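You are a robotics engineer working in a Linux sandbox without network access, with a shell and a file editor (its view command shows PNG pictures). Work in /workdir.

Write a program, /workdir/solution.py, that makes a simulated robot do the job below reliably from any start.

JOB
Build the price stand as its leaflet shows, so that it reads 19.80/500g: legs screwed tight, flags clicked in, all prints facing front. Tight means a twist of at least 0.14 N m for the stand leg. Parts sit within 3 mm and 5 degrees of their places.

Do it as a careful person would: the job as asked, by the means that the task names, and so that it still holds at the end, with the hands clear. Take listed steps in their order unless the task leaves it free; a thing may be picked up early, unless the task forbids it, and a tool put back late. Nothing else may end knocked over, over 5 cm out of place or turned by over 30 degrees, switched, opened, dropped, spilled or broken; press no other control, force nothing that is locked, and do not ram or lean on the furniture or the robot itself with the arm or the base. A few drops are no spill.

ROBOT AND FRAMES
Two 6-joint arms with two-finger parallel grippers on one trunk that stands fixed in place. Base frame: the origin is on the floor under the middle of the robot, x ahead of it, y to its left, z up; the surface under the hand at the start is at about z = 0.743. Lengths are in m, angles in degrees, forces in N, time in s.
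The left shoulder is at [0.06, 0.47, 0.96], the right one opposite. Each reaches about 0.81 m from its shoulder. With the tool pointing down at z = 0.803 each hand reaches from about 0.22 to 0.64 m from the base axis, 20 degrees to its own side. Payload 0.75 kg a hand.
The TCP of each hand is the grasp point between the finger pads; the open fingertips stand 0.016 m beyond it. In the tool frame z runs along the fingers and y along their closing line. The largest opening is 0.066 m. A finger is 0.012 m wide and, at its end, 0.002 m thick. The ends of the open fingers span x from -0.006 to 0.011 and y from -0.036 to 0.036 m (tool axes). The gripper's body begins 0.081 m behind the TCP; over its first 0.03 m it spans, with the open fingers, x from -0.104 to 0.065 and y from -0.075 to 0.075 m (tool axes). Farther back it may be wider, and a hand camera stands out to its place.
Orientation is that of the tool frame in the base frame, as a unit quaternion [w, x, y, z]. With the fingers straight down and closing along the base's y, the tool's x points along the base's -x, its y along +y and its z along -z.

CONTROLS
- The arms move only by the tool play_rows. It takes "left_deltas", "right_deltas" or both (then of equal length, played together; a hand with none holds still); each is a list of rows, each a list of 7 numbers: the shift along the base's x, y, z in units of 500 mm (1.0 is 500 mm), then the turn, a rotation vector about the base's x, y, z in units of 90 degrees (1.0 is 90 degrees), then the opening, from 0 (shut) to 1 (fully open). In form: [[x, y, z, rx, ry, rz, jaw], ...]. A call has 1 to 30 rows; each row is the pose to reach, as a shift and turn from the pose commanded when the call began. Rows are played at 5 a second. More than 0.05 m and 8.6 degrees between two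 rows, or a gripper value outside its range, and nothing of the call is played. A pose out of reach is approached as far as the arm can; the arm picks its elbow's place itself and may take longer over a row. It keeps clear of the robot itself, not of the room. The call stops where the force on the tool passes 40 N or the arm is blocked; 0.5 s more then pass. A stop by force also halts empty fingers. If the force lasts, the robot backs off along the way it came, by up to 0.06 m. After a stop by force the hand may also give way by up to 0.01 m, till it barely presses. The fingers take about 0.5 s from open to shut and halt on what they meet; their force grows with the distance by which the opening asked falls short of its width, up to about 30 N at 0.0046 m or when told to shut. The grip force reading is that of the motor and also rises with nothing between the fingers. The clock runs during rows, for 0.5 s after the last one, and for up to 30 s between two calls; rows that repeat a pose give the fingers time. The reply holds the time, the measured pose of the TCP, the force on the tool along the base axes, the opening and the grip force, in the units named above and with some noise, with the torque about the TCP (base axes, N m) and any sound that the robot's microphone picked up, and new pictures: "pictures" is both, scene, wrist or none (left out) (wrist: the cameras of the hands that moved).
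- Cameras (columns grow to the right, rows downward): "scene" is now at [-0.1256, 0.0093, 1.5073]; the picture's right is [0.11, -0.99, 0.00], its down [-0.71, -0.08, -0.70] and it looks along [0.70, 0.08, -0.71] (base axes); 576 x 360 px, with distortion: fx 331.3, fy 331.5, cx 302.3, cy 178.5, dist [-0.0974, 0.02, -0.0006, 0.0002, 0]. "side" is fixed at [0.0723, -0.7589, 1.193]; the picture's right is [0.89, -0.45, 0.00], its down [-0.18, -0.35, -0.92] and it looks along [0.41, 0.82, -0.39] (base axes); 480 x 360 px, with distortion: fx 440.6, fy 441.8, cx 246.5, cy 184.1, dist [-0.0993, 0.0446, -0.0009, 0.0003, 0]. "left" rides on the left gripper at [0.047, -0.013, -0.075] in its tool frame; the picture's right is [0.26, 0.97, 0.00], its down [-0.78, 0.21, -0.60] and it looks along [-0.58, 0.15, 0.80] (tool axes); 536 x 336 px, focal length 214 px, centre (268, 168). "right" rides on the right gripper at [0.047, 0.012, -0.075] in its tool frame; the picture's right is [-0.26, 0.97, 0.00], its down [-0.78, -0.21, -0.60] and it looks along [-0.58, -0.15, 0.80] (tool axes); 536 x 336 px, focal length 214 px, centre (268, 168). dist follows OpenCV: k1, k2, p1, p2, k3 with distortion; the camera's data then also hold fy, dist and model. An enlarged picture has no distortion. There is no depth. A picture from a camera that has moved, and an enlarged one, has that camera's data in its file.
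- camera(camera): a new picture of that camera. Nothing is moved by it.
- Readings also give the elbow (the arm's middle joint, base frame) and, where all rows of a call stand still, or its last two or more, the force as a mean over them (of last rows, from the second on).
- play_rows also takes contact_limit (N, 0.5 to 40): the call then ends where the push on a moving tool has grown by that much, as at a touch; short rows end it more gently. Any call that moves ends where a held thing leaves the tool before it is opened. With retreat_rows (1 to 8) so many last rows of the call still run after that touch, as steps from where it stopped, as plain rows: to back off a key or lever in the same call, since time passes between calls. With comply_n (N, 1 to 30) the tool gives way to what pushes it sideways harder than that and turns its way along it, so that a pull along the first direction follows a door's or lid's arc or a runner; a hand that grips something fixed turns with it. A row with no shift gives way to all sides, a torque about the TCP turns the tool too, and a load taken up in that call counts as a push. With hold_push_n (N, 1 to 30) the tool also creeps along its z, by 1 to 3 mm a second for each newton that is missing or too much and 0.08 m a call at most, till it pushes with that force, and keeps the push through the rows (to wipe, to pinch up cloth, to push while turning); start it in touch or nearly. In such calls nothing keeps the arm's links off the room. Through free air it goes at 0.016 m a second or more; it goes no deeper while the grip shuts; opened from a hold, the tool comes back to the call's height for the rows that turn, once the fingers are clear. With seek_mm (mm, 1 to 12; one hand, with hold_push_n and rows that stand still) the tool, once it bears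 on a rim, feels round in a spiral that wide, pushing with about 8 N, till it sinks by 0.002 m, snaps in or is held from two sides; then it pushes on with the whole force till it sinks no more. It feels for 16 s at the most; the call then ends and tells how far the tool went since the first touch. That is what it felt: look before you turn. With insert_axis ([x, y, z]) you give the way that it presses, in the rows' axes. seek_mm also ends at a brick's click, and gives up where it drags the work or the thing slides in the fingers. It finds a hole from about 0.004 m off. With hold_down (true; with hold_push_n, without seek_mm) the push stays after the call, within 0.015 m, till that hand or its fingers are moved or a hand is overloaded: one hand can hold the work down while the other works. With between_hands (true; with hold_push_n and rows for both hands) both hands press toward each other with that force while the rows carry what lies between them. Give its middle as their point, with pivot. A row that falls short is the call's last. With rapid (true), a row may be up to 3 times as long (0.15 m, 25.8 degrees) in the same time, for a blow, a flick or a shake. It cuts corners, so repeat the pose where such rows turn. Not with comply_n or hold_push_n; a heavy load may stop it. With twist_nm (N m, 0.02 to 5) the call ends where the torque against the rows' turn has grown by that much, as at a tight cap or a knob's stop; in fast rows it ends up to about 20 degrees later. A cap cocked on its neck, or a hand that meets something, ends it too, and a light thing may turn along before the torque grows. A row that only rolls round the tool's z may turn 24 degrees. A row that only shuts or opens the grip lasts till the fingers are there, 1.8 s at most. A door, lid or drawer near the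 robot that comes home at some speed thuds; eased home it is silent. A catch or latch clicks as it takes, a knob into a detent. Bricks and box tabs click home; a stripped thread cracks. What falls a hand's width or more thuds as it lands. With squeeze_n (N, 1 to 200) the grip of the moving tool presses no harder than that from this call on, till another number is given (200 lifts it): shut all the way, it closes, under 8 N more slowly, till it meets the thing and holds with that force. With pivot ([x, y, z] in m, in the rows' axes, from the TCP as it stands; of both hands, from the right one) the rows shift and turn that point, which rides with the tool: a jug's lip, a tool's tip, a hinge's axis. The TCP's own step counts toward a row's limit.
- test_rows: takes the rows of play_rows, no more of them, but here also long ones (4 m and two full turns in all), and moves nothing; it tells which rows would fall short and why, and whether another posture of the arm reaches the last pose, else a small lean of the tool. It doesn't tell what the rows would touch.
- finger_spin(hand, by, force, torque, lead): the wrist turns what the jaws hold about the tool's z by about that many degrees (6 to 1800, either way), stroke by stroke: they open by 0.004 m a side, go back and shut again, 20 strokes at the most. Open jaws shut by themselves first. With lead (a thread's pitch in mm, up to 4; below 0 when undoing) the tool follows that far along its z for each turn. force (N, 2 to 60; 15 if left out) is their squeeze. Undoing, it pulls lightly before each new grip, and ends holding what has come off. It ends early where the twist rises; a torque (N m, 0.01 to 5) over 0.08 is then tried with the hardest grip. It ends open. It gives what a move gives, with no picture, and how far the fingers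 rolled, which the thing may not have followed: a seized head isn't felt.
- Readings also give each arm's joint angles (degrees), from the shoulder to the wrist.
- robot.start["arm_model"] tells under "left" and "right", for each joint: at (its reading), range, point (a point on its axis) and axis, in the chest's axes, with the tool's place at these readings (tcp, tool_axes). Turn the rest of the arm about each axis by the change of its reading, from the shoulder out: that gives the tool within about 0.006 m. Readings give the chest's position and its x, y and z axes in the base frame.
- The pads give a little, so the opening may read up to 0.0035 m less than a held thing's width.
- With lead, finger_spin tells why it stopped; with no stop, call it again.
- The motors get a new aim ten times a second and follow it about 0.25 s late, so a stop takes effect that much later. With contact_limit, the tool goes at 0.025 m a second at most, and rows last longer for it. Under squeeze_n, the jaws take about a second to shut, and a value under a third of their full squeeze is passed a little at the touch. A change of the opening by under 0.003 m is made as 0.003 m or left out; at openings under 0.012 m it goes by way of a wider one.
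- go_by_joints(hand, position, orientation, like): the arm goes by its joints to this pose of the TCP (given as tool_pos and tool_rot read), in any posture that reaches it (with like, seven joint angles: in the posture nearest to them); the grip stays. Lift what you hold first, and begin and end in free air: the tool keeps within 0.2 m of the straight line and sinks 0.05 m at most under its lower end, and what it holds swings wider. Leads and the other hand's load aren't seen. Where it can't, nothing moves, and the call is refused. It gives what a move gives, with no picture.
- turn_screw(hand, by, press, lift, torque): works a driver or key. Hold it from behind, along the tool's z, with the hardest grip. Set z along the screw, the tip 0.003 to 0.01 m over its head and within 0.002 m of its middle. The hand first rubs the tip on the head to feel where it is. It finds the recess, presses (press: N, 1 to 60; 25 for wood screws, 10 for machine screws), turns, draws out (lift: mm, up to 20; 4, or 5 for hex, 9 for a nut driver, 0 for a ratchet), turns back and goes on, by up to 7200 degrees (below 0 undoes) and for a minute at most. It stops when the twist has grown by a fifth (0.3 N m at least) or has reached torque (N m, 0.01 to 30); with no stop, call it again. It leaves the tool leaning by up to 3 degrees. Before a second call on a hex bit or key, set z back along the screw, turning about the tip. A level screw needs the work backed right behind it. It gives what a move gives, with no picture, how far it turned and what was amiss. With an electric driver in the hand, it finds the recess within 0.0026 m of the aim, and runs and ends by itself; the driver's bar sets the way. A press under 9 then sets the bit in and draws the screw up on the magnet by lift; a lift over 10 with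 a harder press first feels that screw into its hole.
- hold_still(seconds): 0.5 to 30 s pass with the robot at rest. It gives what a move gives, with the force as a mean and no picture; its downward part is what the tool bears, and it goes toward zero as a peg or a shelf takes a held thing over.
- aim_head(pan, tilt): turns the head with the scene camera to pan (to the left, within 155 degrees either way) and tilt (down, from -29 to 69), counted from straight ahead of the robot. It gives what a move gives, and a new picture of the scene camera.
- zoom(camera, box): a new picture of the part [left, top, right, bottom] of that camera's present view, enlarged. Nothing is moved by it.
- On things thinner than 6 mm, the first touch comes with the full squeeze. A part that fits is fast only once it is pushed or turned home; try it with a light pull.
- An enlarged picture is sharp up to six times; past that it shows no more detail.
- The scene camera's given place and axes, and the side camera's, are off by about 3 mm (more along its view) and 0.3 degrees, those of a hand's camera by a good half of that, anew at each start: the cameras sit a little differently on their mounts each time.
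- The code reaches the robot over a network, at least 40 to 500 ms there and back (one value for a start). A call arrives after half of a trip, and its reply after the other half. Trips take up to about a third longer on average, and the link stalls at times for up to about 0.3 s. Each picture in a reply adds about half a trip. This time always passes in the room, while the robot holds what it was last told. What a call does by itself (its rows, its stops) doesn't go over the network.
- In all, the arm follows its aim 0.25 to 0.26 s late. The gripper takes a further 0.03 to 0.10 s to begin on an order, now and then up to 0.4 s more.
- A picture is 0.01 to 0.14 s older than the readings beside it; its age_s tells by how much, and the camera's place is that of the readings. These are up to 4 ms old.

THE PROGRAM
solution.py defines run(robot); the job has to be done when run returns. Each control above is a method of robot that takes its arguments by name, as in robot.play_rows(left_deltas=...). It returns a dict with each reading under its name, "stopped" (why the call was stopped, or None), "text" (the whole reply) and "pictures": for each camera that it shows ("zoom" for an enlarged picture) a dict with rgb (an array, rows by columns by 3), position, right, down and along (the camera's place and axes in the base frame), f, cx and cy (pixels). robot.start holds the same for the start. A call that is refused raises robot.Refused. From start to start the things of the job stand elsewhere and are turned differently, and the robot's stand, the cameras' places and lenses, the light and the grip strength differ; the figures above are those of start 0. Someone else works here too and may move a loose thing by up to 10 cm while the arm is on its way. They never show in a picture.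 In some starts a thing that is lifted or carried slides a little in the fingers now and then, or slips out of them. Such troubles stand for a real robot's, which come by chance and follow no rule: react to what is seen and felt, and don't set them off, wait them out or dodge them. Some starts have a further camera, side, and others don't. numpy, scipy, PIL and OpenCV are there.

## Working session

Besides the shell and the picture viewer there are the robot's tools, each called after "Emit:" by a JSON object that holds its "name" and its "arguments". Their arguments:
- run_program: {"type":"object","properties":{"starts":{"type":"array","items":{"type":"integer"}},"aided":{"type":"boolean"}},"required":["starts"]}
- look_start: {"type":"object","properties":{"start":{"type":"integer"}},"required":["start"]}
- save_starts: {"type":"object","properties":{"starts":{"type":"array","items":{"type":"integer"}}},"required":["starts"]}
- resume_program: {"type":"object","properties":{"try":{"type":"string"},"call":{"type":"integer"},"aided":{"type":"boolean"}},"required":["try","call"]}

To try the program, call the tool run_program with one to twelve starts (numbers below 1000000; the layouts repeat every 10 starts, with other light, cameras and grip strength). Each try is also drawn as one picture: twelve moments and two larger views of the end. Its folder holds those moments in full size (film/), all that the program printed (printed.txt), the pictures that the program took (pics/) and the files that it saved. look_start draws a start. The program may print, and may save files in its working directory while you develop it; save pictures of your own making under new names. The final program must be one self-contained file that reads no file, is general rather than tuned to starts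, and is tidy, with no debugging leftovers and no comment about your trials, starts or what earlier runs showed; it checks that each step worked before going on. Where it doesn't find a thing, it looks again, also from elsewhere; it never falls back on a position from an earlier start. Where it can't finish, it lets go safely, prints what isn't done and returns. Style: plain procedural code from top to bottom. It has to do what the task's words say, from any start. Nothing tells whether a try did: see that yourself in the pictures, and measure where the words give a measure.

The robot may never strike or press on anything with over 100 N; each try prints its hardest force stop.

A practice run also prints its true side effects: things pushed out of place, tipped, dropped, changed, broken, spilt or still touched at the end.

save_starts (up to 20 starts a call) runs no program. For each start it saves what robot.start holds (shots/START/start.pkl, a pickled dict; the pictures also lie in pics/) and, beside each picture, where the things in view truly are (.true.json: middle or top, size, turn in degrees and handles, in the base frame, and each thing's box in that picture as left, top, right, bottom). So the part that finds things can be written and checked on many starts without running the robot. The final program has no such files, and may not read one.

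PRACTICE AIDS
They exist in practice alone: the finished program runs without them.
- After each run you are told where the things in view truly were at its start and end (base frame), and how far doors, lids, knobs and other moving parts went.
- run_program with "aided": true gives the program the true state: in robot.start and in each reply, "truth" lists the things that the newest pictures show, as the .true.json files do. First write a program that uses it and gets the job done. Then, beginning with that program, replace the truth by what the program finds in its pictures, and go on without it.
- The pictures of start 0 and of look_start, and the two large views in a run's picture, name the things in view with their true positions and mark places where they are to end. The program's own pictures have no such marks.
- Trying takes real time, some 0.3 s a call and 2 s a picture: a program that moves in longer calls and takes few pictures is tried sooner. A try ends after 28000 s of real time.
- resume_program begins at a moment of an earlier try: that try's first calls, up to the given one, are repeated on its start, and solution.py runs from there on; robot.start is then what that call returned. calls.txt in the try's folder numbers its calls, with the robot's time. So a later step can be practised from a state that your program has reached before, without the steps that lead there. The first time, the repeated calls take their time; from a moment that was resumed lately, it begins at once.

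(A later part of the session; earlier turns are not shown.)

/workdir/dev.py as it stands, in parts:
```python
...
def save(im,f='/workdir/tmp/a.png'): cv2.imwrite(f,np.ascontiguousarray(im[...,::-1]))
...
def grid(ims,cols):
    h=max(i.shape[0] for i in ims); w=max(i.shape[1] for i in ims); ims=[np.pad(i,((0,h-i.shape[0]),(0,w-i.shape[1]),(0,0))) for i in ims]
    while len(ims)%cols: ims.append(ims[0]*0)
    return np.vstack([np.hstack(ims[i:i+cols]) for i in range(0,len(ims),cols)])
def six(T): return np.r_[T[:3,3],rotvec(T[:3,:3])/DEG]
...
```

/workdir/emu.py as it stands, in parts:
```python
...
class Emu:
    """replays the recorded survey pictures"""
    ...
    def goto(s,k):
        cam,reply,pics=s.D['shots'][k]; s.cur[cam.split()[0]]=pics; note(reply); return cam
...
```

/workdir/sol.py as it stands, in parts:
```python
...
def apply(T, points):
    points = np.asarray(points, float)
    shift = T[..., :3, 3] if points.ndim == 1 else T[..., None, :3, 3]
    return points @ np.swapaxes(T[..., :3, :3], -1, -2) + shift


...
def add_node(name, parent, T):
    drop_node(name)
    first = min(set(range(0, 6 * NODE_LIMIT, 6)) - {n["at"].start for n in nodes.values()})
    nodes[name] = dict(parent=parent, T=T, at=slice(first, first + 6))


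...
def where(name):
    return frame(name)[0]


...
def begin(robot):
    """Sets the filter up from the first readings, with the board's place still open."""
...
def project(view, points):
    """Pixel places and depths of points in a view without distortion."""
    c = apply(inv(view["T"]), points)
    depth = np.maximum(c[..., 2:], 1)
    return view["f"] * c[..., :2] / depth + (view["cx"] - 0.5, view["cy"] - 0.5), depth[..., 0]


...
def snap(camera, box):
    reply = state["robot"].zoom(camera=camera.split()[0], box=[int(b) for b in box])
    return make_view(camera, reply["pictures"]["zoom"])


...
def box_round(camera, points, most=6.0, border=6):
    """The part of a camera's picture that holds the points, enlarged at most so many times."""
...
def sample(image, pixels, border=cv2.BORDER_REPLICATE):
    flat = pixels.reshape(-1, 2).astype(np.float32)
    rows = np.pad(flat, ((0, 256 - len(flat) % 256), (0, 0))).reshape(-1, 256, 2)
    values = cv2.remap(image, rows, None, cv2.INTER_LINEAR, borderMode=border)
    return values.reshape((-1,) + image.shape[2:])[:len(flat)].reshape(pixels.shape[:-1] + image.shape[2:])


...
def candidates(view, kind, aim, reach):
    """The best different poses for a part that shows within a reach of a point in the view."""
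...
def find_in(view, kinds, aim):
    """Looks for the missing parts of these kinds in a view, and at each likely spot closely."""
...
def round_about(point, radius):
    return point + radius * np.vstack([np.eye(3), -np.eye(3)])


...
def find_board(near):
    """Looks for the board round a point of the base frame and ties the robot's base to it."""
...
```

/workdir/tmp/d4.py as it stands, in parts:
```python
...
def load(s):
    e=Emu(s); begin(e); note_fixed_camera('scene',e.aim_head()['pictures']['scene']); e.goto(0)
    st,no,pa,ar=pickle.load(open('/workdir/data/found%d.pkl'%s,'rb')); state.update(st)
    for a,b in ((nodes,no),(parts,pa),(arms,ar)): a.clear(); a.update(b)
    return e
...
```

```bash
cd /workdir && awk '/PROGRESS one/{f=1} /PROGRESS nine/{f=0} f' runs/024_start114/log.txt | grep -v "^   part" | cut -c1-210 | sed -E 's/<function.*//' | grep -v "^  look.*board [0-9.]*$" | head -64; echo ======; awk '/PROGRESS one/{f=1} /PROGRESS nine/{f=0} f' runs/024_start116/log.txt | grep -v "^   part" | cut -c1-210 | sed -E 's/<function.*//' | head -40
```

```text
PROGRESS one True 804.7
CHECKPOINT one 475
# 475 t=805 fit nine
## 475 t=805 plan tile30 7 [-34.4  33.8 110.8   0.   -0.5  -0. ]
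## 475 plan -> {hand=right tool=[ 144.5 -309.3   26.3  -34.1  161.1  -27.8] width=56.00 cost=21.96 target=[-135.  -140.     5.    69.3   69.3  -69.3] final=False} cpu 6
>> 475 nine tile30 7 take right False 21.96
## 475 t=805 grip tile30 7 {hand=right tool=[ 144.5 -309.3   26.3  -34.1  161.1  -27.8] width=56.00 cost=21.96 target=[-135.  -140.     5.    69.3   69.3  -69.3] final=False} 
  move 476 left 13 miss [-0.2 -0.   0.1] open 18.9  trim [0. 0. 0.] 
  move 477 right 14 miss [ 0.   2.2 -1.9] open 64.6  trim [0. 0. 0.] 
  look 479 scene board 0.99 rail 0.97 foot 1.00 star 0.87 tile44 0.97 tile30_0 0.94 tile30_1 0.88 tile30_2 0.99 tile30_6 1.00 *tile30_3 0.99
  look 480 scene board 0.99 rail 1.00 star 0.93 tile44 0.99 tile30_1 0.91 tile30_3 0.94 *tile30_6 0.98
  look 481 scene board 0.92 rail 0.99 card 0.99 round 0.97 leg_0 1.00 tile16 0.79 *tile30_7 1.00
  look 482 right board 0.93 *tile30_7 0.96
  move 483 right 5 miss [0.7 1.1 3.6] open 64.6  trim [-0.2 -1.3  1.1] 
  look 484 scene board 0.92 rail 0.99 card 0.99 round 1.00 leg_0 1.00 tile16 0.78 *tile30_7 1.00
  look 485 right board 0.99 *tile30_7 0.95
  move 486 right 4 miss [-0.   0.7  1.6] open 64.6  trim [-0.7 -1.7 -1.3] 
  look 487 scene board 0.92 rail 0.99 card 0.99 round 1.00 leg_0 1.00 tile16 0.96 *tile30_7 0.97
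  look 488 right board 1.00 *tile30_7 0.90
## 489 grip -> True cpu 1
  move 490 right 6 miss [ 0.3  0.4 -0. ] open 55.6 [ 147.  -316.2   44.7   35.5   65.2  -68.7] inhand [  1.2   0.   16.6  77.6 -54.3  54.3] trim [-0.7 -1.7 -1.3] 
  look 491 scene board 0.90 rail 1.00 card 0.98 leg_0 0.96 tile16 0.85 *tile30_7 0.92
  look 492 right board 0.76 *tile30_7 0.89
## 492 t=833 plan tile30 7 [-34.4  33.8 110.7  -0.   -0.7   0. ]
## 492 plan -> {hand=right tool=[ 143.6 -310.9   59.5  -33.7  161.6  -27.4] width=56.00 cost=20.26 target=[ -60.  -150.     5.    69.3   69.3  -69.3] final=False} cpu 6
>> 492 nine tile30 7 held right False 20.26
## 492 t=833 put tile30 7 board [ -60.  -150.     5.    69.3   69.3  -69.3] 0
  move 493 right 17 miss [-1.1 -0.9  1.1] open 55.6 [ -61.4 -151.1   25.8   69.    69.3  -69.5] inhand [  0.8  -0.4  16.7  84.7 -58.3  48.9] trim [0. 0. 0.] 
  look 495 scene board 0.99 rail 0.93 foot 1.00 star 0.89 tile44 0.97 tile30_0 0.94 tile30_1 0.90 tile30_2 0.99 tile30_6 1.00 *tile30_3 0.97
  look 496 scene board 0.99 rail 1.00 star 0.93 tile44 0.99 tile30_1 0.94 tile30_3 0.93 *tile30_6 1.00
  look 497 scene board 0.97 rail 0.91 foot 0.99 round 0.86 tile30_5 0.74 *tile30_7 1.00
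  look 498 right board 0.75 foot 0.96 *tile30_7 0.82
  move 499 right 4 miss [-0.1  0.5  0.9] open 55.6 [ -59.3 -149.     8.1   69.3   69.2  -69.1] inhand [  0.9  -0.2  16.4  85.7 -58.4  48.6] trim [ 0.9  0.4 -0.9] 
  look 500 scene board 0.99 rail 0.97 foot 0.99 round 0.85 tile30_5 0.66 *tile30_7 1.00
  look 501 right foot 0.93 *tile30_7 0.92
  move 502 right 2 miss [1.  2.6 5.2] open 55.6 [ -58.6 -147.4    7.4   69.5   69.4  -68.7] inhand [  0.8  -0.2  16.4  86.  -58.5  48.6] trim [ 0.4 -0.  -0.6] 
  look 503 scene board 0.97 rail 0.95 foot 1.00 round 0.86 tile30_5 0.71 *tile30_7 0.97
  look 504 right foot 0.96 *tile30_7 0.95
### 504 t=854 let_go tile30 7 board
  move 507 right 6 miss [0.4 0.3 1.1] open 65.7  trim [ 0.4 -0.  -0.6] 
  look 508 scene board 0.89 rail 0.99 foot 1.00 star 0.84 round 0.84 tile30_0 0.84 tile30_5 0.89 *tile30_7 0.95
  look 509 right board 0.75 foot 0.81 *tile30_7 0.93
### 509 let_go -> None cpu 0
## 509 put -> True cpu 3
## 509 t=860 plan tile30 7 [-33.8  33.8 110.2   0.2  -0.5   0.2]
## 509 plan -> {hand=right tool=[ -58.5 -173.4   18.3 -103.5  104.5   39.7] width=30.00 cost=9.64 target=[-135. -130.   28.    0.    0.  120.] final=False} cpu 1
>> 509 nine tile30 7 take right False 9.64
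## 509 t=860 grip tile30 7 {hand=right tool=[ -58.5 -173.4   18.3 -103.5  104.5   39.7] width=30.00 cost=9.64 target=[-135. -130.   28.    0.    0.  120.] final=False} 
  move 510 right 18 miss [-0.9 -1.2 -2.3] open 38.6  trim [0. 0. 0.] 
  look 512 scene board 0.99 rail 0.98 foot 1.00 star 0.86 tile44 0.97 tile30_0 0.93 tile30_1 0.93 tile30_2 0.99 tile30_6 1.00 *tile30_3 0.97
  look 513 scene board 0.99 rail 1.00 star 0.91 tile44 0.99 tile30_1 0.95 tile30_3 0.95 *tile30_6 1.00
  look 514 scene board 0.96 rail 0.98 foot 0.96 round 0.85 leg_0 0.94 tile30_5 0.95 *tile30_7 0.47
### 514 t=868 lose tile30 7
## 514 grip -> False cpu 1
## 514 t=868 survey
  move 515 right 16 miss [ 0.3 -0.4  0.9] open 38.6  trim [0. 0. 0.] 
  look 518 scene board 1.00 rail 0.98 foot 1.00 star 0.87 tile44 0.97 tile30_0 0.95 tile30_1 0.96 tile30_2 1.00 tile30_6 1.00 *tile30_3 0.98
  look 519 scene board 0.99 rail 1.00 star 0.93 tile44 0.99 tile30_1 0.97 tile30_3 0.95 *tile30_6 0.98
  look 520 scene board 0.91 rail 0.91 foot 0.97 card 0.91 star 0.86 round 0.86 tile44 0.87 tile30_0 0.83 tile30_1 0.83 tile30_2 0.98 tile30_3 0.69 tile30_4 0.83 tile30_5 0.80 tile30_6 0.65 tile16 0.97
### 521 t=875 adopt {kind=tile30 rest=lying mark=1.82}
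## 521 survey -> None cpu 2
## 521 t=875 plan tile30 7 [-33.7  33.9 109.8   0.1  -0.7   0. ]
## 521 plan -> {hand=right tool=[ -87.9 -174.9   21.4 -121.9  122.5   10. ] width=30.00 cost=16.65 target=[ -60.  -150.     5.   100.8   41.8 -100.8] final=False} cpu 6
>> 521 nine tile30 7 take right False 16.65
======
PROGRESS one True 649.2
CHECKPOINT one 407
# 407 t=649 fit nine
## 407 t=649 plan tile30 0 [-33.3  34.7 109.6  -0.   -0.7  -0.3]
## 407 plan -> {hand=left tool=[-134.2 -106.4   58.1    5.5  139.7   -2.2] width=10.00 cost=3.16 target=[-33.3  34.7 109.6  -0.   -0.7  -0.3] final=True} cpu 0
>> 407 nine tile30 0 take left True 3.16
## 407 t=649 grip tile30 0 {hand=left tool=[-134.2 -106.4   58.1    5.5  139.7   -2.2] width=10.00 cost=3.16 target=[-33.3  34.7 109.6  -0.   -0.7  -0.3] final=True} 
  move 408 left 22 miss [ 2.3  0.7 -0.2] open 18.9  trim [0. 0. 0.] 
  look 410 scene board 0.99 rail 0.96 tile30_1 0.95 tile30_3 0.92 *card 1.00
  look 411 scene board 0.85 rail 1.00 foot 0.97 star 0.90 round 0.97 tile30_6 0.97
  look 412 left board 0.86 foot 1.00 round 0.72 leg_0 0.93 *tile30_0 0.82
  move 413 left 5 miss [-0.4 -1.9  5.4] open 18.9  trim [-1.2 -0.3  0.3] 
  look 414 scene board 0.84 rail 1.00 foot 1.00 star 0.91 round 0.97 tile30_6 0.99
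  look 415 left board 0.86 foot 1.00 round 0.85 leg_0 0.91 *tile30_0 0.92
  move 416 left 4 miss [-0.2 -1.9  4.6] open 18.9  trim [-0.2  1.1 -2.9] 
  look 417 scene board 0.84 rail 1.00 star 0.89 round 0.97 tile30_6 0.93
  look 418 left board 0.80 rail 0.95 foot 0.82 round 0.86 leg_0 0.94 *tile30_0 0.93
  move 419 left 1 miss [-0.4 -0.3  0. ] open 18.9  trim [-0.1  1.6 -3.8] 
  look 420 scene board 0.84 rail 1.00 foot 1.00 star 0.91 round 0.99 tile30_6 0.98
  look 421 left board 0.93 rail 0.85 foot 0.77 round 0.88 leg_0 0.93 *tile30_0 0.96
## 422 grip -> True cpu 2
  move 423 left 6 miss [-0.1 -0.8 -0.1] open 8.8 [-126.9 -105.8   60.2    0.3   -0.3   85.3] inhand [  10.8    0.    25.  -104.1 -104.1   37.9] trim [-0.1  1.6 -3.8] 
  look 424 scene board 0.86 rail 1.00 star 0.94 round 0.96 tile30_6 1.00
  look 425 left board 0.82 rail 0.84 foot 0.78 round 0.76 tile30_7 0.78 *tile30_0 0.98
## 425 t=669 plan tile30 0 [-33.6  34.7 109.9  -0.1  -0.9  -0.4]
## 425 plan -> {hand=left tool=[-135.1 -105.4   85.9    5.9  139.8   -1.6] width=10.00 cost=4.06 target=[-33.6  34.7 109.9  -0.1  -0.9  -0.4] final=True} cpu 0
>> 425 nine tile30 0 held left True 4.06
## 425 t=669 put tile30 0 rail [-9.  34.  47.8  0.   0.   0. ] 14.20
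  move 427 left 33 miss [-0.2  0.9 -0.6] open 8.8 [-34.6  35.1 143.8  -0.3  -0.6  -0.2] inhand [  10.6   -0.5   24.9 -104.4 -103.8   36.2] trim [0. 0. 0.] 
  look 429 scene board 0.99 rail 0.91 tile30_0 1.00 tile30_1 0.96 tile30_3 0.99 *card 1.00
  look 430 scene board 0.98 rail 0.97 foot 1.00 star 0.87 leg_0 0.85 tile30_6 0.96 *round 0.83
  look 431 scene board 0.87 rail 0.95 tile16 0.95 *tile30_7 0.37
### 431 t=680 lose tile30 7
## 431 put -> False cpu 1
## 431 t=680 survey
  move 432 left 20 miss [ 0.5 -0.4 -0.8] open 8.8 [-192.2  436.   313.1   30.5   31.7   85.7] inhand [  10.6   -0.5   25.1 -104.  -103.9   36.5] trim [0. 0. 0.] 
  look 435 scene board 0.99 rail 0.95 tile30_1 0.96 tile30_3 0.92 *card 1.00
  look 436 scene board 0.97 rail 0.91 foot 0.98 card 0.84 star 0.83 round 0.86 tile44 0.92 tile30_1 1.00 tile30_2 0.84 tile30_3 1.00 tile30_4 0.81 tile30_5 0.95 tile30_6 0.70 tile16 0.82
### 437 t=686 adopt {kind=tile30 rest=lying mark=1.42}
## 437 survey -> None cpu 2
```

```bash
cd /workdir && cat > tmp/q4.py <<'E'
import re,sys,glob
for d in sorted(glob.glob(sys.argv[1]+'*')):
    L=open(d+'/log.txt').read().split('\n'); out=[]; cur=None
    for l in L:
        m=re.match(r'#+ (\d+) t=\d+ put (\S+( \d)?) (rail|foot|board)',l)
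        if m: cur=dict(n=m.group(2).replace('tile','t').replace(' ','_'),p=m.group(4),moves=0,ring=0,call=m.group(1))
        elif cur and l.startswith('  move'):
            cur['moves']+=1; cur['ring']+=l.split()[3]=='18' and cur['moves']>3
        elif cur and re.match(r'#+ \d+ put ->',l):
            if cur['p']!='board': out.append('%s:%d%s%s'%(cur['n'],cur['moves'],'r'*cur['ring'],'' if 'True' in l else '!@'+cur['call']))
            else: out.append('.' if 'True' in l else '.!@'+cur['call'])
            cur=None
    g=sum('grip -> False' in l for l in L)
    print(d[-3:],' '.join(out),'| failed grips',g)
E
python3 tmp/q4.py runs/024; python3 tmp/q4.py runs/020; df -h /workdir | tail -1; du -sh runs
```

```text
110 . leg_1:5 leg_0:6 rail:7 . . . t30_5:7 t30_3:6r t30_4:5 t16:6r . t30_0:7 . . t30_7:7 t44:7 card:7r star:5 round:7 . | failed grips 1
111 . leg_0:7 . leg_1:5 rail:7 . t30_0:6 . . . t30_6:6 t30_1:7r t16:6r t30_7:5 t30_3:5 t44:8r card:7 star:6 round:7 | failed grips 0
113 leg_1:6 leg_0:7 rail:5 . . t30_7:5 t30_3:6 t30_0:8r t30_0:5 t16:7r . . t30_5:5 . . . t30_6:7 t44:8r card:6r | failed grips 0
114 leg_1:6 . . leg_0:5 . rail:5 t30_2:5 t30_0:7 . . . t30_7:5 . t16:5 t30_6:6r t30_3:7 t44:5 card:6 star:5 round:5 . | failed grips 2
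115 . . leg_1:5 leg_0:7 . rail:5 t30_3:5 . t30_4:7 . . t30_5:6 t16:5 t30_7:5 t30_0:6 . t44:7 card:5 star:7 round:6 | failed grips 0
116 leg_1:5 leg_0:5 rail:6 . t30_1:8r t30_3:5 t30_0:1!@425 t30_0:5 t16:7 t30_5:7 . . . .!@656 . . t30_7:7 t44:5 card:6r star:6r round:5 | failed grips 0
118 . leg_0:5 leg_1:7 . | failed grips 0
100 . leg_0:6 leg_1:7 rail:6 . | failed grips 1
102 . leg_1:5 leg_0:5 rail:6 t30_1:5 t30_4:7 . t30_0:7 t16:6r . t30_7:5 t30_6:7 t44:6 card:7 card:7 card:6 card:5 card:9r star:5 round:7 | failed grips 1
107 leg_0:6 leg_1:17rr rail:5 t30_5:6 t30_0:5 t30_2:6 t16:6 . t30_1:6 t30_4:5 . t44:5 card:5 star:7 round:6 | failed grips 1
109 leg_0:7 leg_1:7 rail:7 t30_2:6 t30_0:6r t30_4:5 . t16:7 t30_1:5 t30_6:6 t44:5 card:7 star:7 round:8r | failed grips 1
/dev/vda        252G  4.9G   77G   6% /
3.2G	runs
```

```bash
cd /workdir && cat emu.py tmp/d7.py; cat tmp/logic.py; cat tmp/ed.py; cat py build.sh; ls data tmp | tr '\n' ' '
```

```text
from dev import *
def dec(p):
    if p['rgb'].ndim!=3: p['rgb']=cv2.imdecode(p['rgb'],1)
    return p
class Emu:
    """replays the recorded survey pictures"""
    def __init__(s,n):
        s.D=pickle.load(open('/workdir/data/s%d.pkl'%n,'rb')); s.start=s.D['start']; s.n=0; s.cur={h:s.D['mount'][h] for h in HANDS}; s.Refused=ValueError
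    def goto(s,k):
        cam,reply,pics=s.D['shots'][k]; s.cur[cam.split()[0]]=pics; note(reply); return cam
    def aim_head(s,**kw): s.cur['scene']=s.D['shots'][0][2]; return s.D['aim']
    def zoom(s,camera,box):
        s.n+=1; pics=[dec(p) for p in s.cur[camera]]; lens=state['lens'][camera if camera=='scene' else camera+' camera']
        h,w=lens['rgb'].shape[:2]; z=min(w/(box[2]-box[0]),h/(box[3]-box[1])); f=lens['f']*z
        c=(np.array([box[0]+box[2],box[1]+box[3]])/2-(lens['cx'],lens['cy']))/lens['f']; u=c.copy(); k1,k2=lens.get('dist',(0,0))[:2]
        for _ in range(5): r2=u@u; u=c/(1+k1*r2+k2*r2*r2)
        cx,cy=w/2-f*u[0],h/2-f*u[1]; out=np.zeros((h,w,3),np.uint8)
        for p in pics:
            k=f/p['f']; src=p['rgb'] if k>0.7 else cv2.GaussianBlur(p['rgb'],(0,0),0.45/k)
            M=np.array([[k,0,cx-0.5-k*(p['cx']-0.5)],[0,k,cy-0.5-k*(p['cy']-0.5)]])
            im=cv2.warpAffine(src,M,(w,h),flags=cv2.INTER_CUBIC,borderMode=cv2.BORDER_REPLICATE); m=cv2.warpAffine(np.ones(src.shape[:2],np.uint8),M,(w,h),flags=0)>0
            out[m]=im[m]
        return dict(pictures=dict(zoom=dict(rgb=out,f=f,cx=cx,cy=cy)))
from emu import *
import os; os.makedirs('/workdir/tmp/w',exist_ok=True); os.chdir('/workdir/tmp/w')
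hook_views()
for s in [int(a) for a in sys.argv[1:]]:
    open('log.txt','w'); t0=time.time(); e=Emu(s); begin(e); state['lens']['scene']=e.start['pictures']['scene']; state['search']=False
    add_node('base','board',np.eye(4))
    for h in HANDS: print('mount',bool(calibrate_mount(h)))
    e.goto(0); print(find_board(np.array([450.,0,750])))
    for x in ():
        for y in (-140,140): look('scene',round_about(np.array([x,y,0]),130))
    for k in range(len(e.D['shots'])):
        cam=e.goto(k); v=snap(cam,box_round(cam,WORK_AREA)); print(cam,{k:round(x,2) for k,x in sol.track_all(v).items()})
        for kinds in SEARCH_ORDER: find_in(v,kinds,np.array([(0,0,0),(0,200,0),(0,-200,0),(190,0,0)][k],float))
        print('missing',[k for k in COUNTS if missing(k)])
    tp=truth_parts(s); print(s,[(t,int(np.linalg.norm(middle(n)-tp[t][1][:3,3])),int(angle(inv(tp[t][1])@where(n))/DEG)) for t in TILES for n in [tile_named(t)] if n],'%.0fs'%(time.time()-t0))
    print(six(inv(where('base')))[:3]-truth_board(s),[nodes[h+' joints']['T']/DEG for h in HANDS])
    pickle.dump((dict(cov=state['cov'],lens=state['lens']),nodes,parts,arms),open('/workdir/data/found%d.pkl'%s,'wb'))
"""kinematic dry run: perfect robot, no vision"""
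from dev import *
import os, traceback
os.makedirs('/workdir/tmp/w',exist_ok=True)
class Bot:
    n=0; Refused=ValueError
    def hold_still(s,**k): return {}
def setup(s):
    st,no,pa,ar=pickle.load(open('/workdir/data/found%d.pkl'%s,'rb'))
    for a,b in ((state,st),(nodes,no),(parts,pa),(arms,ar)): a.clear(); a.update(b)
    state.update(robot=Bot(),snaps=0,knocks=0,search=False,reply=dict(clock=0),progress=lambda i,d:(log('PROGRESS',i,d),OUT.append('%s%s'%(i.replace(' ','')[:5],'' if d or i=='straight' else '!!'))))
    for h in HANDS:
        T=pose((270,430*SIDE[h],1090))@turn(EY,180*DEG); sol.note_joints(h,joints_for(h,T)); arms[h].update(held=None,opening=66,jaw=66,command=None,aim=None,trim=np.zeros(6)); nodes[h]['T']=np.eye(4)
OUT=[]; EXPECT=[0]; PLACE={}
def send(commands,**o):
    state['robot'].n+=1; state['reply']['clock']+=1+0.2*len(list(commands.values())[0])
    for h,c in commands.items():
        q=joints_for(h,c[-1]); assert joint_room(q)>-5*DEG,q/DEG
        sol.note_joints(h,q)
        if not arms[h]['held'] or arms[h]['jaw']>0: arms[h]['opening']=arms[h]['jaw']
    if 'twist_nm' in o:
        for n in parts:
            if parent_of(n)=='foot' and n.startswith('leg') and np.linalg.norm(middle(n)-where(list(commands)[0])[:3,3])<60: nodes[n]['T'][2,3]=12.5
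        return 'torque'
    if len(commands)==2: state['snaps']+=1
def set_jaw(h,o,**k):
    arms[h]['jaw']=float(np.clip(o,0,66)); arms[h]['opening']=arms[h]['jaw'] or EXPECT[0]-1
sol.send=send; sol.set_jaw=set_jaw; sol.command_for=lambda h,q,*a,**k: links(h,q)[6]
sol.look=lambda *a,**k:{}; sol.all_in_place=lambda: True; sol.tighten=lambda h,a:0.2 if EXPECT[0]==18 else 0.3
def survey(*a,**k):
    for h in HANDS: sol.park(h)
    state['search']=False
sol.survey=survey
_grip,_screw,_put,_let=sol.grip,sol.wind,sol.put,sol.let_go
def grip(n,step,*a): EXPECT[0]=step['width']; OUT.append(step['hand'][0]); return _grip(n,step,*a)
def screw(*a): EXPECT[0]=a[2]['width']; r=_screw(*a); OUT.append('w%.1f'%r); return r
def put(n,parent,place,depth): PLACE[n]=place; return _put(n,parent,place,depth)
def let_go(n,parent):
    _let(n,parent)
    if n in PLACE: nodes[n]['T']=PLACE.pop(n).copy()
    elif n in('star','round'): nodes[n]['T']=PLACES[n][1]@up(-1.6)
sol.grip,sol.wind,sol.put,sol.let_go=grip,screw,put,let_go
_click,_str=sol.click_flags,sol.straighten_card
def click():
    r=_click(); nodes['card']['T']=PLACES['card'][1]@turn(EY,3.3*DEG); return r
def straighten():
    n=state['robot'].n; _str()
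    if state['robot'].n>n+3: nodes['card']['T']=PLACES['card'][1].copy()
sol.click_flags,sol.straighten_card=click,straighten
hook_moves(); trace('lose','plan','grip','put','screw','click_flags','set_aside','clear_way','fit')
_tr=sol.travel
def travel(*a):
    r=_tr(*a)
    if not r: log('  TRAVEL FAILED',*map(fmt,a)); OUT.append('T?')
    return r
sol.travel=travel
if __name__=='__main__':
    for s in [int(a) for a in sys.argv[1:]] or range(30,40):
        os.makedirs('/workdir/tmp/w/%d'%s,exist_ok=True); os.chdir('/workdir/tmp/w/%d'%s); open('log.txt','w'); setup(s); OUT.clear(); t=time.time()
        try: OUT.append(str(sol.build()))
        except Exception: print(traceback.format_exc()[-700:])
        print(s,' '.join(OUT),'%.0fs'%(time.time()-t),flush=True)
def rep(f,a,b,n=1):
    p='/workdir/src/%s.py'%f; s=open(p).read()
    assert s.count(a)>=1,('missing',f,a[:60])
    assert n==0 or s.count(a)==n,('count',f,s.count(a),a[:60])
    open(p,'w').write(s.replace(a,b))
def func(f,name,new):
    import re
    p='/workdir/src/%s.py'%f; s=open(p).read()
    m=re.search(r'^def %s\(.*?(?=^\S|\Z)'%name,s[:],re.S|re.M) 
    i=s.index('def %s('%name); j=i+1
    m=re.search(r'\n\n\n(?=\S)',s[i:]); j=i+m.start() if m else len(s.rstrip('\n'))
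    if not new.strip(): open(p,'w').write(s[:i]+s[j+3:]); return
    open(p,'w').write(s[:i]+new.strip('\n')+s[j:])
#!/bin/bash
export OMP_NUM_THREADS=1 OPENBLAS_NUM_THREADS=1 PYTHONPATH=/workdir:$PYTHONPATH; cd /workdir; ./build.sh; exec python3 "$@"
#!/bin/bash
cd /workdir && cat src/p[0-9].py > sol.py
data: faces.pkl found30.pkl found31.pkl found32.pkl found33.pkl found34.pkl found35.pkl found36.pkl found37.pkl found38.pkl found39.pkl s30.pkl s31.pkl s32.pkl s33.pkl s34.pkl s35.pkl s36.pkl s37.pkl s38.pkl s39.pkl  tmp: a.png a30.png a35.png b.png ba.pkl bin.npy c.png c1.py c2.py c3.py c4.py d1.py d2.py d3.py d4.py d5.py d6.py d7.py e.py e1.py e1a.py e1b.py e1c.py e2.py e3.py e3a.py e3b.py e3c.py ed.py f2.py fing.pkl full.py k1.py l1.txt legs.py logic.py mon.log mon.sh o1 o1.txt o2 o2.txt p5_old.py q.py q2.py q3.py q4.py scene.png side.png src_ctx5 t1.py t2.py t3.py t4.py v1.py v2.py v3.py w 
```

```bash
cd /workdir && cp -r src tmp/src_ctx6 && cat > tmp/r1.py <<'E'
# rectify the card's front and the rack tiles' fronts from the 6x head pictures
from emu import *
ims=[]; tl=[]
for s in (30,32,34,37):
    e=Emu(s); begin(e); state['lens']['scene']=e.start['pictures']['scene']; e.goto(0); e.cur['scene']=e.D['shots'][0][2]
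    st,no,pa,ar=pickle.load(open('/workdir/data/found%d.pkl'%s,'rb')); state.update(st); nodes.clear(); nodes.update(no); parts.clear(); parts.update(pa)
    def rect(name,T,y0,y1,z0,z1,k,x):
        v=snap('scene',box_round('scene',round_about(apply(T,(0,(y0+y1)/2,(z0+z1)/2)),20)))
        z,y=np.mgrid[z1:z0:-1/k,y1:y0:-1/k]; P=apply(T,np.c_[0*y.ravel()+x,y.ravel()-0.5/k,z.ravel()-0.5/k])
        return sample(v['rgb'],project(v,P)[0].reshape(y.shape+(2,)))
    T=where('card'); print(six(T))
    im=np.hstack([rect('card',T,60,100,50,135,6,-2.5),rect('card',T,-100,-60,50,135,6,-2.5)]); ims.append(im)
    g=im[:,100:200,1].mean(1); z=135-(np.arange(len(g))+.5)/6
    print('rows',[round(z[i],1) for i in range(3,len(g)-3) if g[i]==g[i-3:i+4].max() and g[i]>np.percentile(g,20)+25])
    g=im[330:380,:,1].mean(0); y=np.r_[100-(np.arange(240)+.5)/6,-60-(np.arange(240)+.5)/6]
    print('cols',[round(y[i],1) for i in range(3,len(g)-3) if g[i]==g[i-3:i+4].max() and g[i]>np.percentile(g,20)+25])
save(grid(ims,4))
E
./py tmp/r1.py
```

```text
[141.52  -0.02   1.12   0.07  -0.5    0.13]
rows [np.float64(133.4), np.float64(131.4), np.float64(128.1), np.float64(126.2), np.float64(121.4), np.float64(106.2), np.float64(104.6), np.float64(103.2), np.float64(102.2), np.float64(99.8), np.float64(96.4), np.float64(92.9), np.float64(89.9), np.float64(87.2), np.float64(86.2), np.float64(85.9), np.float64(82.9), np.float64(78.8), np.float64(62.2)]
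cols [np.float64(98.4), np.float64(97.4), np.float64(95.6), np.float64(92.1), np.float64(75.2), np.float64(75.1), np.float64(74.1), np.float64(70.8), np.float64(70.6), np.float64(70.4), np.float64(67.9), np.float64(66.1), np.float64(62.1), np.float64(60.1), np.float64(-62.9), np.float64(-68.8), np.float64(-68.9), np.float64(-74.4), np.float64(-92.2), np.float64(-95.8)]
[140.85  -0.13   1.35  -0.06  -0.22  -0.03]
rows [np.float64(131.8), np.float64(127.9), np.float64(126.2), np.float64(121.4), np.float64(106.2), np.float64(104.4), np.float64(104.2), np.float64(99.9), np.float64(93.8), np.float64(91.4), np.float64(90.4), np.float64(88.6), np.float64(87.6), np.float64(86.6), np.float64(84.1), np.float64(83.2), np.float64(80.9), np.float64(79.6), np.float64(62.6)]
cols [np.float64(97.1), np.float64(95.6), np.float64(91.9), np.float64(75.6), np.float64(74.8), np.float64(74.6), np.float64(74.4), np.float64(73.2), np.float64(70.8), np.float64(70.6), np.float64(70.4), np.float64(69.6), np.float64(67.4), np.float64(65.8), np.float64(63.4), np.float64(60.1), np.float64(-63.1), np.float64(-69.1), np.float64(-74.2), np.float64(-92.1), np.float64(-95.9), np.float64(-97.2)]
[141.16   0.14   1.08   0.03  -0.27   0.03]
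rows [np.float64(130.6), np.float64(128.2), np.float64(125.8), np.float64(121.8), np.float64(106.4), np.float64(104.1), np.float64(102.1), np.float64(99.6), np.float64(97.6), np.float64(96.2), np.float64(92.9), np.float64(90.9), np.float64(87.2), np.float64(85.6), np.float64(84.4), np.float64(82.9), np.float64(81.2), np.float64(78.8), np.float64(62.6)]
cols [np.float64(97.8), np.float64(97.4), np.float64(96.8), np.float64(95.6), np.float64(91.9), np.float64(75.9), np.float64(74.4), np.float64(70.2), np.float64(67.8), np.float64(65.6), np.float64(65.4), np.float64(63.9), np.float64(62.9), np.float64(60.1), np.float64(-62.6), np.float64(-68.8), np.float64(-74.6), np.float64(-92.1), np.float64(-95.6), np.float64(-96.8), np.float64(-96.9), np.float64(-98.6)]
[139.18   0.49   1.5    0.29   0.49   0.01]
rows [np.float64(132.2), np.float64(127.4), np.float64(124.9), np.float64(121.2), np.float64(105.4), np.float64(98.6), np.float64(98.2), np.float64(97.1), np.float64(96.9), np.float64(94.8), np.float64(91.8), np.float64(88.1), np.float64(86.8), np.float64(85.1), np.float64(84.4), np.float64(83.1), np.float64(78.8), np.float64(63.1)]
cols [np.float64(99.4), np.float64(96.8), np.float64(94.9), np.float64(91.4), np.float64(74.2), np.float64(71.9), np.float64(70.2), np.float64(69.1), np.float64(67.9), np.float64(66.9), np.float64(66.6), np.float64(62.8), np.float64(60.1), np.float64(-68.9), np.float64(-92.4), np.float64(-96.1)]
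```

View /workdir/tmp/a.png

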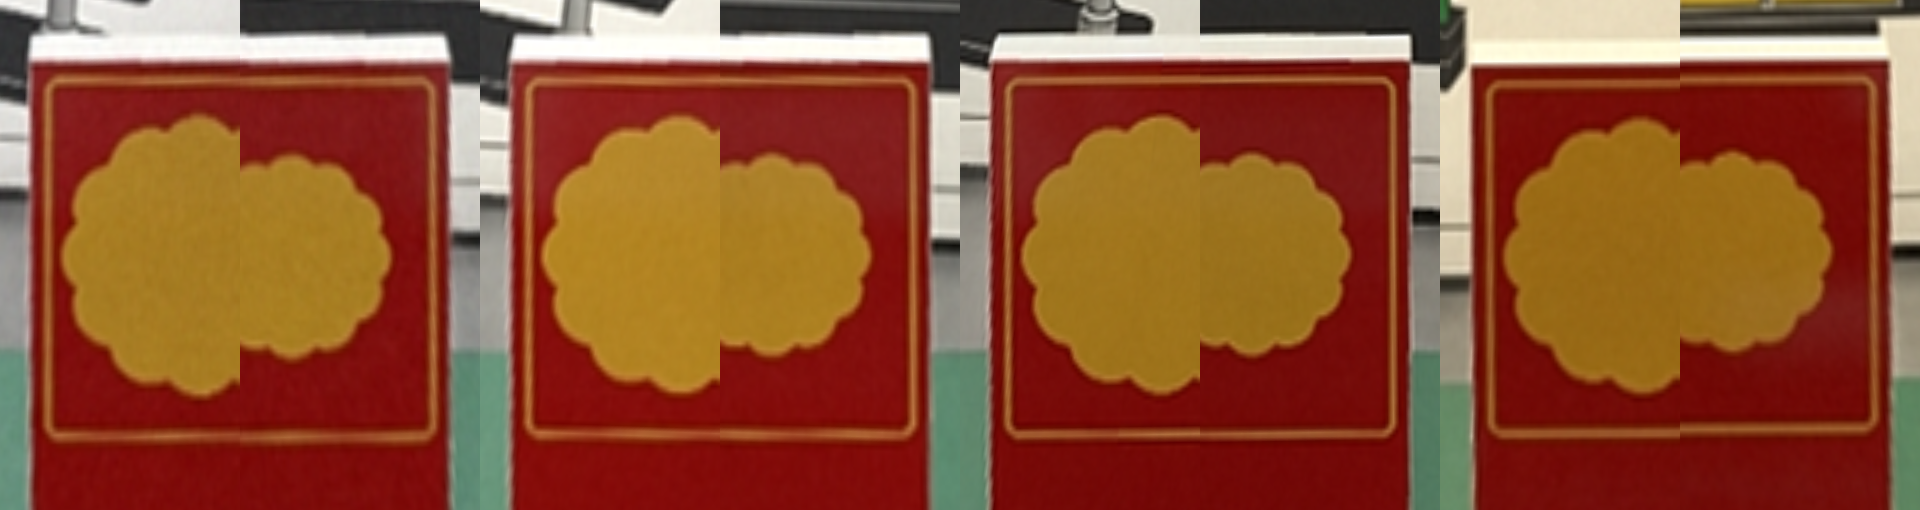

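```bash
cd /workdir && grep -h "adopt {" runs/0{17,18,19,20,24}*/log.txt | sed -E 's/.*kind=([a-z0-9]+) rest=([a-z]+) mark=([0-9.]+).*/\1 \2 \3/' | sort | awk '{k=$1" "$2; a[k]=a[k]" "$3} END{for(k in a) print k": "a[k]}' | sort | awk '{n=NF-2; printf "%s %s n=%d low: %s %s %s %s %s  max %s\n",$1,$2,n,$3,$4,$5,$6,$7,$NF}'; cat > tmp/d8.py <<'E'
from emu import *
import os; os.makedirs('/workdir/tmp/w',exist_ok=True); os.chdir('/workdir/tmp/w')
for s in [int(a) for a in sys.argv[1:]]:
    e=Emu(s); begin(e); state['lens']['scene']=e.start['pictures']['scene']; state['search']=False
    add_node('base','board',np.eye(4)); e.goto(0); find_board(np.array([450.,0,750]))
    v=snap('scene',box_round('scene',WORK_AREA))
    for kinds in SEARCH_ORDER[:5]: find_in(v,kinds,np.zeros(3))
    g=[g for k in SEARCH_ORDER[5] for g in candidates(v,k,np.zeros(3),1000)]; g.sort(key=lambda g:-g['score'])
    print(s,' '.join('%s@%d,%d:%.2f'%(x['kind'][4:],*x['heart'][:2],x['score']) for x in g if x['rest'] not in BONUS and x['score']>0.5), '| loose',' '.join('%s:%.2f'%(x['kind'][4:],x['score']) for x in g if x['rest'] in BONUS)[:60])
E
./py tmp/d8.py 30 33 35 38
```

```text
card board: n=14 low: 1.48 1.51 1.52 1.52 1.53  max 1.57
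card rail: n=2 low: 1.26 1.34     max 1.34
foot lying: n=14 low: 1.30 1.64 1.75 1.76 1.76  max 1.81
leg lying: n=27 low: 1.30 1.31 1.33 1.33 1.35  max 1.67
rail lying: n=14 low: 1.72 1.74 1.75 1.76 1.76  max 1.92
round board: n=13 low: 1.79 1.79 1.80 1.80 1.81  max 1.87
star board: n=13 low: 1.76 1.77 1.78 1.79 1.79  max 1.86
tile16 board: n=12 low: 1.79 1.80 1.84 1.84 1.84  max 1.89
tile16 lying: n=1 low: 1.78      max 1.78
tile30 board: n=35 low: 1.59 1.60 1.62 1.63 1.64  max 1.91
tile30 leaning: n=10 low: 1.48 1.54 1.55 1.56 1.61  max 1.77
tile30 lying: n=66 low: 1.42 1.42 1.49 1.59 1.61  max 1.91
tile30 rail: n=1 low: 1.30      max 1.30
tile44 board: n=13 low: 1.72 1.82 1.84 1.84 1.85  max 1.90
30 16@116,-225:1.55 30@116,225:1.52 44@0,225:1.49 30@-58,225:1.48 30@-116,-225:1.42 30@0,225:0.94 | loose 16:1.64 16:1.48 16:1.48 30:1.46 16:1.45 16:1.45 30:1.42 16:1
33 16@116,-225:1.54 44@0,225:1.50 30@116,225:1.50 30@-58,225:1.46 30@-116,-225:1.40 30@0,225:0.96 | loose 30:1.59 16:1.44 30:1.38 16:1.36 16:1.35 30:1.33 30:1.33 30:1
35 30@-58,225:1.58 30@116,225:1.57 44@0,225:1.56 16@116,-225:1.47 30@-116,-225:1.42 30@0,225:0.95 44@-116,-225:0.75 | loose 30:1.61 16:1.49 30:1.40 30:1.39 16:1.39 16:1.38 44:1.37 30:1
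38 16@116,-225:1.60 30@-116,-225:1.49 30@116,225:1.45 30@-58,225:1.44 44@0,225:1.43 30@0,225:0.95 | loose 16:1.51 30:1.50 30:1.49 16:1.47 30:1.39 16:1.35 16:1.34 16:1
```

```bash
cd /workdir && awk '/PROGRESS click/{f=1} f' runs/024_start110/log.txt | grep -v "^   part" | sed -E 's/<function.*//; s/ tile(30_[0-9]|16|44) [0-9.]+//g' | cut -c1-190 | awk '/put card/{f=1} f' | head -24; echo =====; awk '/PROGRESS click/{f=1} f' runs/024_start114/log.txt | grep -v "^   part" | sed -E 's/<function.*//; s/ tile(30_[0-9]|16|44) [0-9.]+//g' | cut -c1-190 | awk '/put card/{f=1} f' | head -24; cd runs/024_start110/ov; ls | awk -F_ '$1>1030 && $1<1060' | tr '\n' ' '
```

```text
=====
1032_scene.jpg 1033_right.jpg 1040_scene.jpg 1041_left.jpg 1044_scene.jpg 1045_scene.jpg 1046_scene.jpg 1047_left.jpg 1049_scene.jpg 1050_left.jpg 1052_scene.jpg 1053_left.jpg 1055_scene.jpg 1056_left.jpg 
```

```bash
cd /workdir && for s in 110 114; do grep -v "^   part" runs/024_start$s/log.txt | sed -E 's/<function.*//; s/ tile(30_[0-9]|16|44) [0-9.]+//g' | cut -c1-170 | grep -B26 "lose card" ; echo ====; done
```

```text
  look 1040 scene board 0.87 rail 0.93 foot 0.98 star 0.81 round 0.77 leg_0 0.96 leg_1 0.94 *card 0.56
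  look 1041 left board 0.89 rail 0.85 *card 0.88
### 1041 let_go -> None cpu 1
## 1041 put_back -> None cpu 13
## 1041 t=1446 plan tile30 3 [-34.6  66.8 109.8  -0.   -1.3  -0.7]
## 1041 plan -> None cpu 7
## 1041 t=1446 clear_way tile30 3 one
### 1041 t=1446 plan tile30 3 [-34.6  66.8 109.8  -0.   -1.3  -0.7] [card]
### 1041 plan -> {hand=right tool=[-134.3 -140.3   60.1 -145.2   85.    25.3] width=10.00 cost=0.79 target=[-34.6  66.8 109.8  -0.   -1.3  -0.7] final=True} cpu 0
### 1041 t=1446 plan card [-8.9 -6.9 96.8  1.4 -5.8 -1. ]
### 1041 plan -> {hand=left tool=[-21.3  -4.7 220.5 111.5 106.8 -22.6] width=5 cost=0.52 target=[-8.9 -6.9 96.8  1.4 -5.8 -1. ] final=True} cpu 0
### 1041 t=1446 grip card {hand=left tool=[-21.3  -4.7 220.5 111.5 106.8 -22.6] width=5 cost=0.52 target=[-8.9 -6.9 96.8  1.4 -5.8 -1. ] final=True} 
  move 1042 left 2 miss [-0.6 -0.9 -3.1] open 13.8  trim [0. 0. 0.] 
  look 1044 scene board 0.94 rail 0.89 foot 1.00 star 0.77 round 0.77 leg_0 0.96 leg_1 0.94 *card 0.62
  look 1045 scene board 0.88 rail 0.90 foot 0.97 card 0.83 star 0.69 leg_1 0.94 *tile30_2 0.91
  look 1046 scene board 0.90 rail 0.95 foot 0.97 star 0.82 round 0.76 leg_0 0.94 leg_1 0.94 *card 0.48
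  look 1047 left board 0.98 rail 0.85 foot 1.00 *card 0.87
  move 1048 left 5 miss [-0.6 -0.  -1.1] open 13.8  trim [0.4 0.5 1.9] 
  look 1049 scene board 0.94 rail 0.94 foot 0.99 star 0.84 round 0.76 leg_0 0.96 leg_1 0.94 *card 0.40
  look 1050 left board 0.93 rail 0.80 foot 1.00 round 0.84 *card 0.96
  move 1051 left 4 miss [ 0.  -0.9 -0.9] open 13.8  trim [0.3 0.1 1.3] 
  look 1052 scene board 0.93 rail 0.96 foot 0.99 star 0.88 round 0.78 leg_0 0.98 leg_1 0.96 *card 0.51
  look 1053 left board 0.95 rail 0.97 foot 1.00 round 0.94 *card 0.84
  move 1054 left 3 miss [-0.9  0.9 -0.9] open 13.8  trim [-0.2  0.5  1.2] 
  look 1055 scene board 0.94 rail 0.97 foot 0.98 star 0.86 round 0.80 leg_0 0.95 leg_1 0.94 *card 0.73
  look 1056 left board 0.99 rail 0.92 foot 1.00 round 0.86 *card 0.73
#### 1058 t=1469 lose card
====
### 1007 set_aside -> True cpu 14
## 1007 clear_way -> True cpu 39
## 1007 t=1573 set_aside card [[[-192.5   -0.    45.5    0.     0.     0. ] [407.5 900.   34.5]] [[-510.   -0. -430.    0.    0.    0.] [ 90. 900. 470.]] [[-427.5 -312.5 
### 1007 t=1573 plan card [-13.4  -0.8  83.1  -0.1  -2.2   0.1]
### 1007 plan -> None cpu 0
## 1007 set_aside -> False cpu 0
## 1007 t=1573 put_back card
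  move 1008 left 14 miss [-0.1  0.9 -0.6] open 18.9  trim [0. 0. 0.] 
  move 1009 right 20 miss [-1.1  1.6 -2.3] open 3.8 [-12.4   0.6 114.3  -0.4   2.3   0.3] inhand [ -9.8  -0.3 133.4 110.4 110.6  29.8] trim [0. 0. 0.] 
  move 1010 right 9 miss [-0.6  1.5 13.5] open 3.8 [-8.5  3.  98.3  1.4  1.4 -0.4] inhand [ -9.8  -0.3 133.4 110.4 110.6  29.8] trim [ 0.7 -1.   1.4] 
### 1010 t=1600 let_go card board
  move 1013 right 6 miss [-0.4 -0.4 -0.5] open 25.7  trim [ 0.7 -1.   1.4] 
  look 1014 scene board 0.89 rail 0.96 foot 0.98 star 0.84 round 0.84 leg_0 0.93 leg_1 0.95 *card 0.35
  look 1015 right board 0.85 rail 0.52 foot 0.34 round 0.59 *card 0.85
### 1015 let_go -> None cpu 1
## 1015 put_back -> None cpu 14
## 1015 t=1606 plan tile30 7 [-34.3  33.2 110.1  -0.   -2.1   0.2]
## 1015 plan -> None cpu 7
## 1015 t=1606 clear_way tile30 7 nine
### 1015 t=1606 plan tile30 7 [-34.3  33.2 110.1  -0.   -2.1   0.2] [card]
### 1015 plan -> {hand=left tool=[-133.3  138.    59.4  127.   127.     1.3] width=10.00 cost=0.00 target=[-34.3  33.2 110.1  -0.   -2.1   0.2] final=True} cpu 0
### 1015 t=1606 plan card [-10.    1.8  98.8   1.2   0.9   0.1]
### 1015 plan -> {hand=right tool=[  -8.2  -36.4  218.3 -103.3 -102.8  -37.9] width=5 cost=2.52 target=[-10.    1.8  98.8   1.2   0.9   0.1] final=True} cpu 0
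### 1015 t=1606 grip card {hand=right tool=[  -8.2  -36.4  218.3 -103.3 -102.8  -37.9] width=5 cost=2.52 target=[-10.    1.8  98.8   1.2   0.9   0.1] final=True} 
  move 1016 right 2 miss [-0.6  0.3  0.9] open 13.8  trim [0. 0. 0.] 
  look 1018 scene board 0.94 rail 0.98 star 0.80 round 0.83 leg_0 0.98 leg_1 0.91 *card 0.31
#### 1018 t=1616 lose card
====
```

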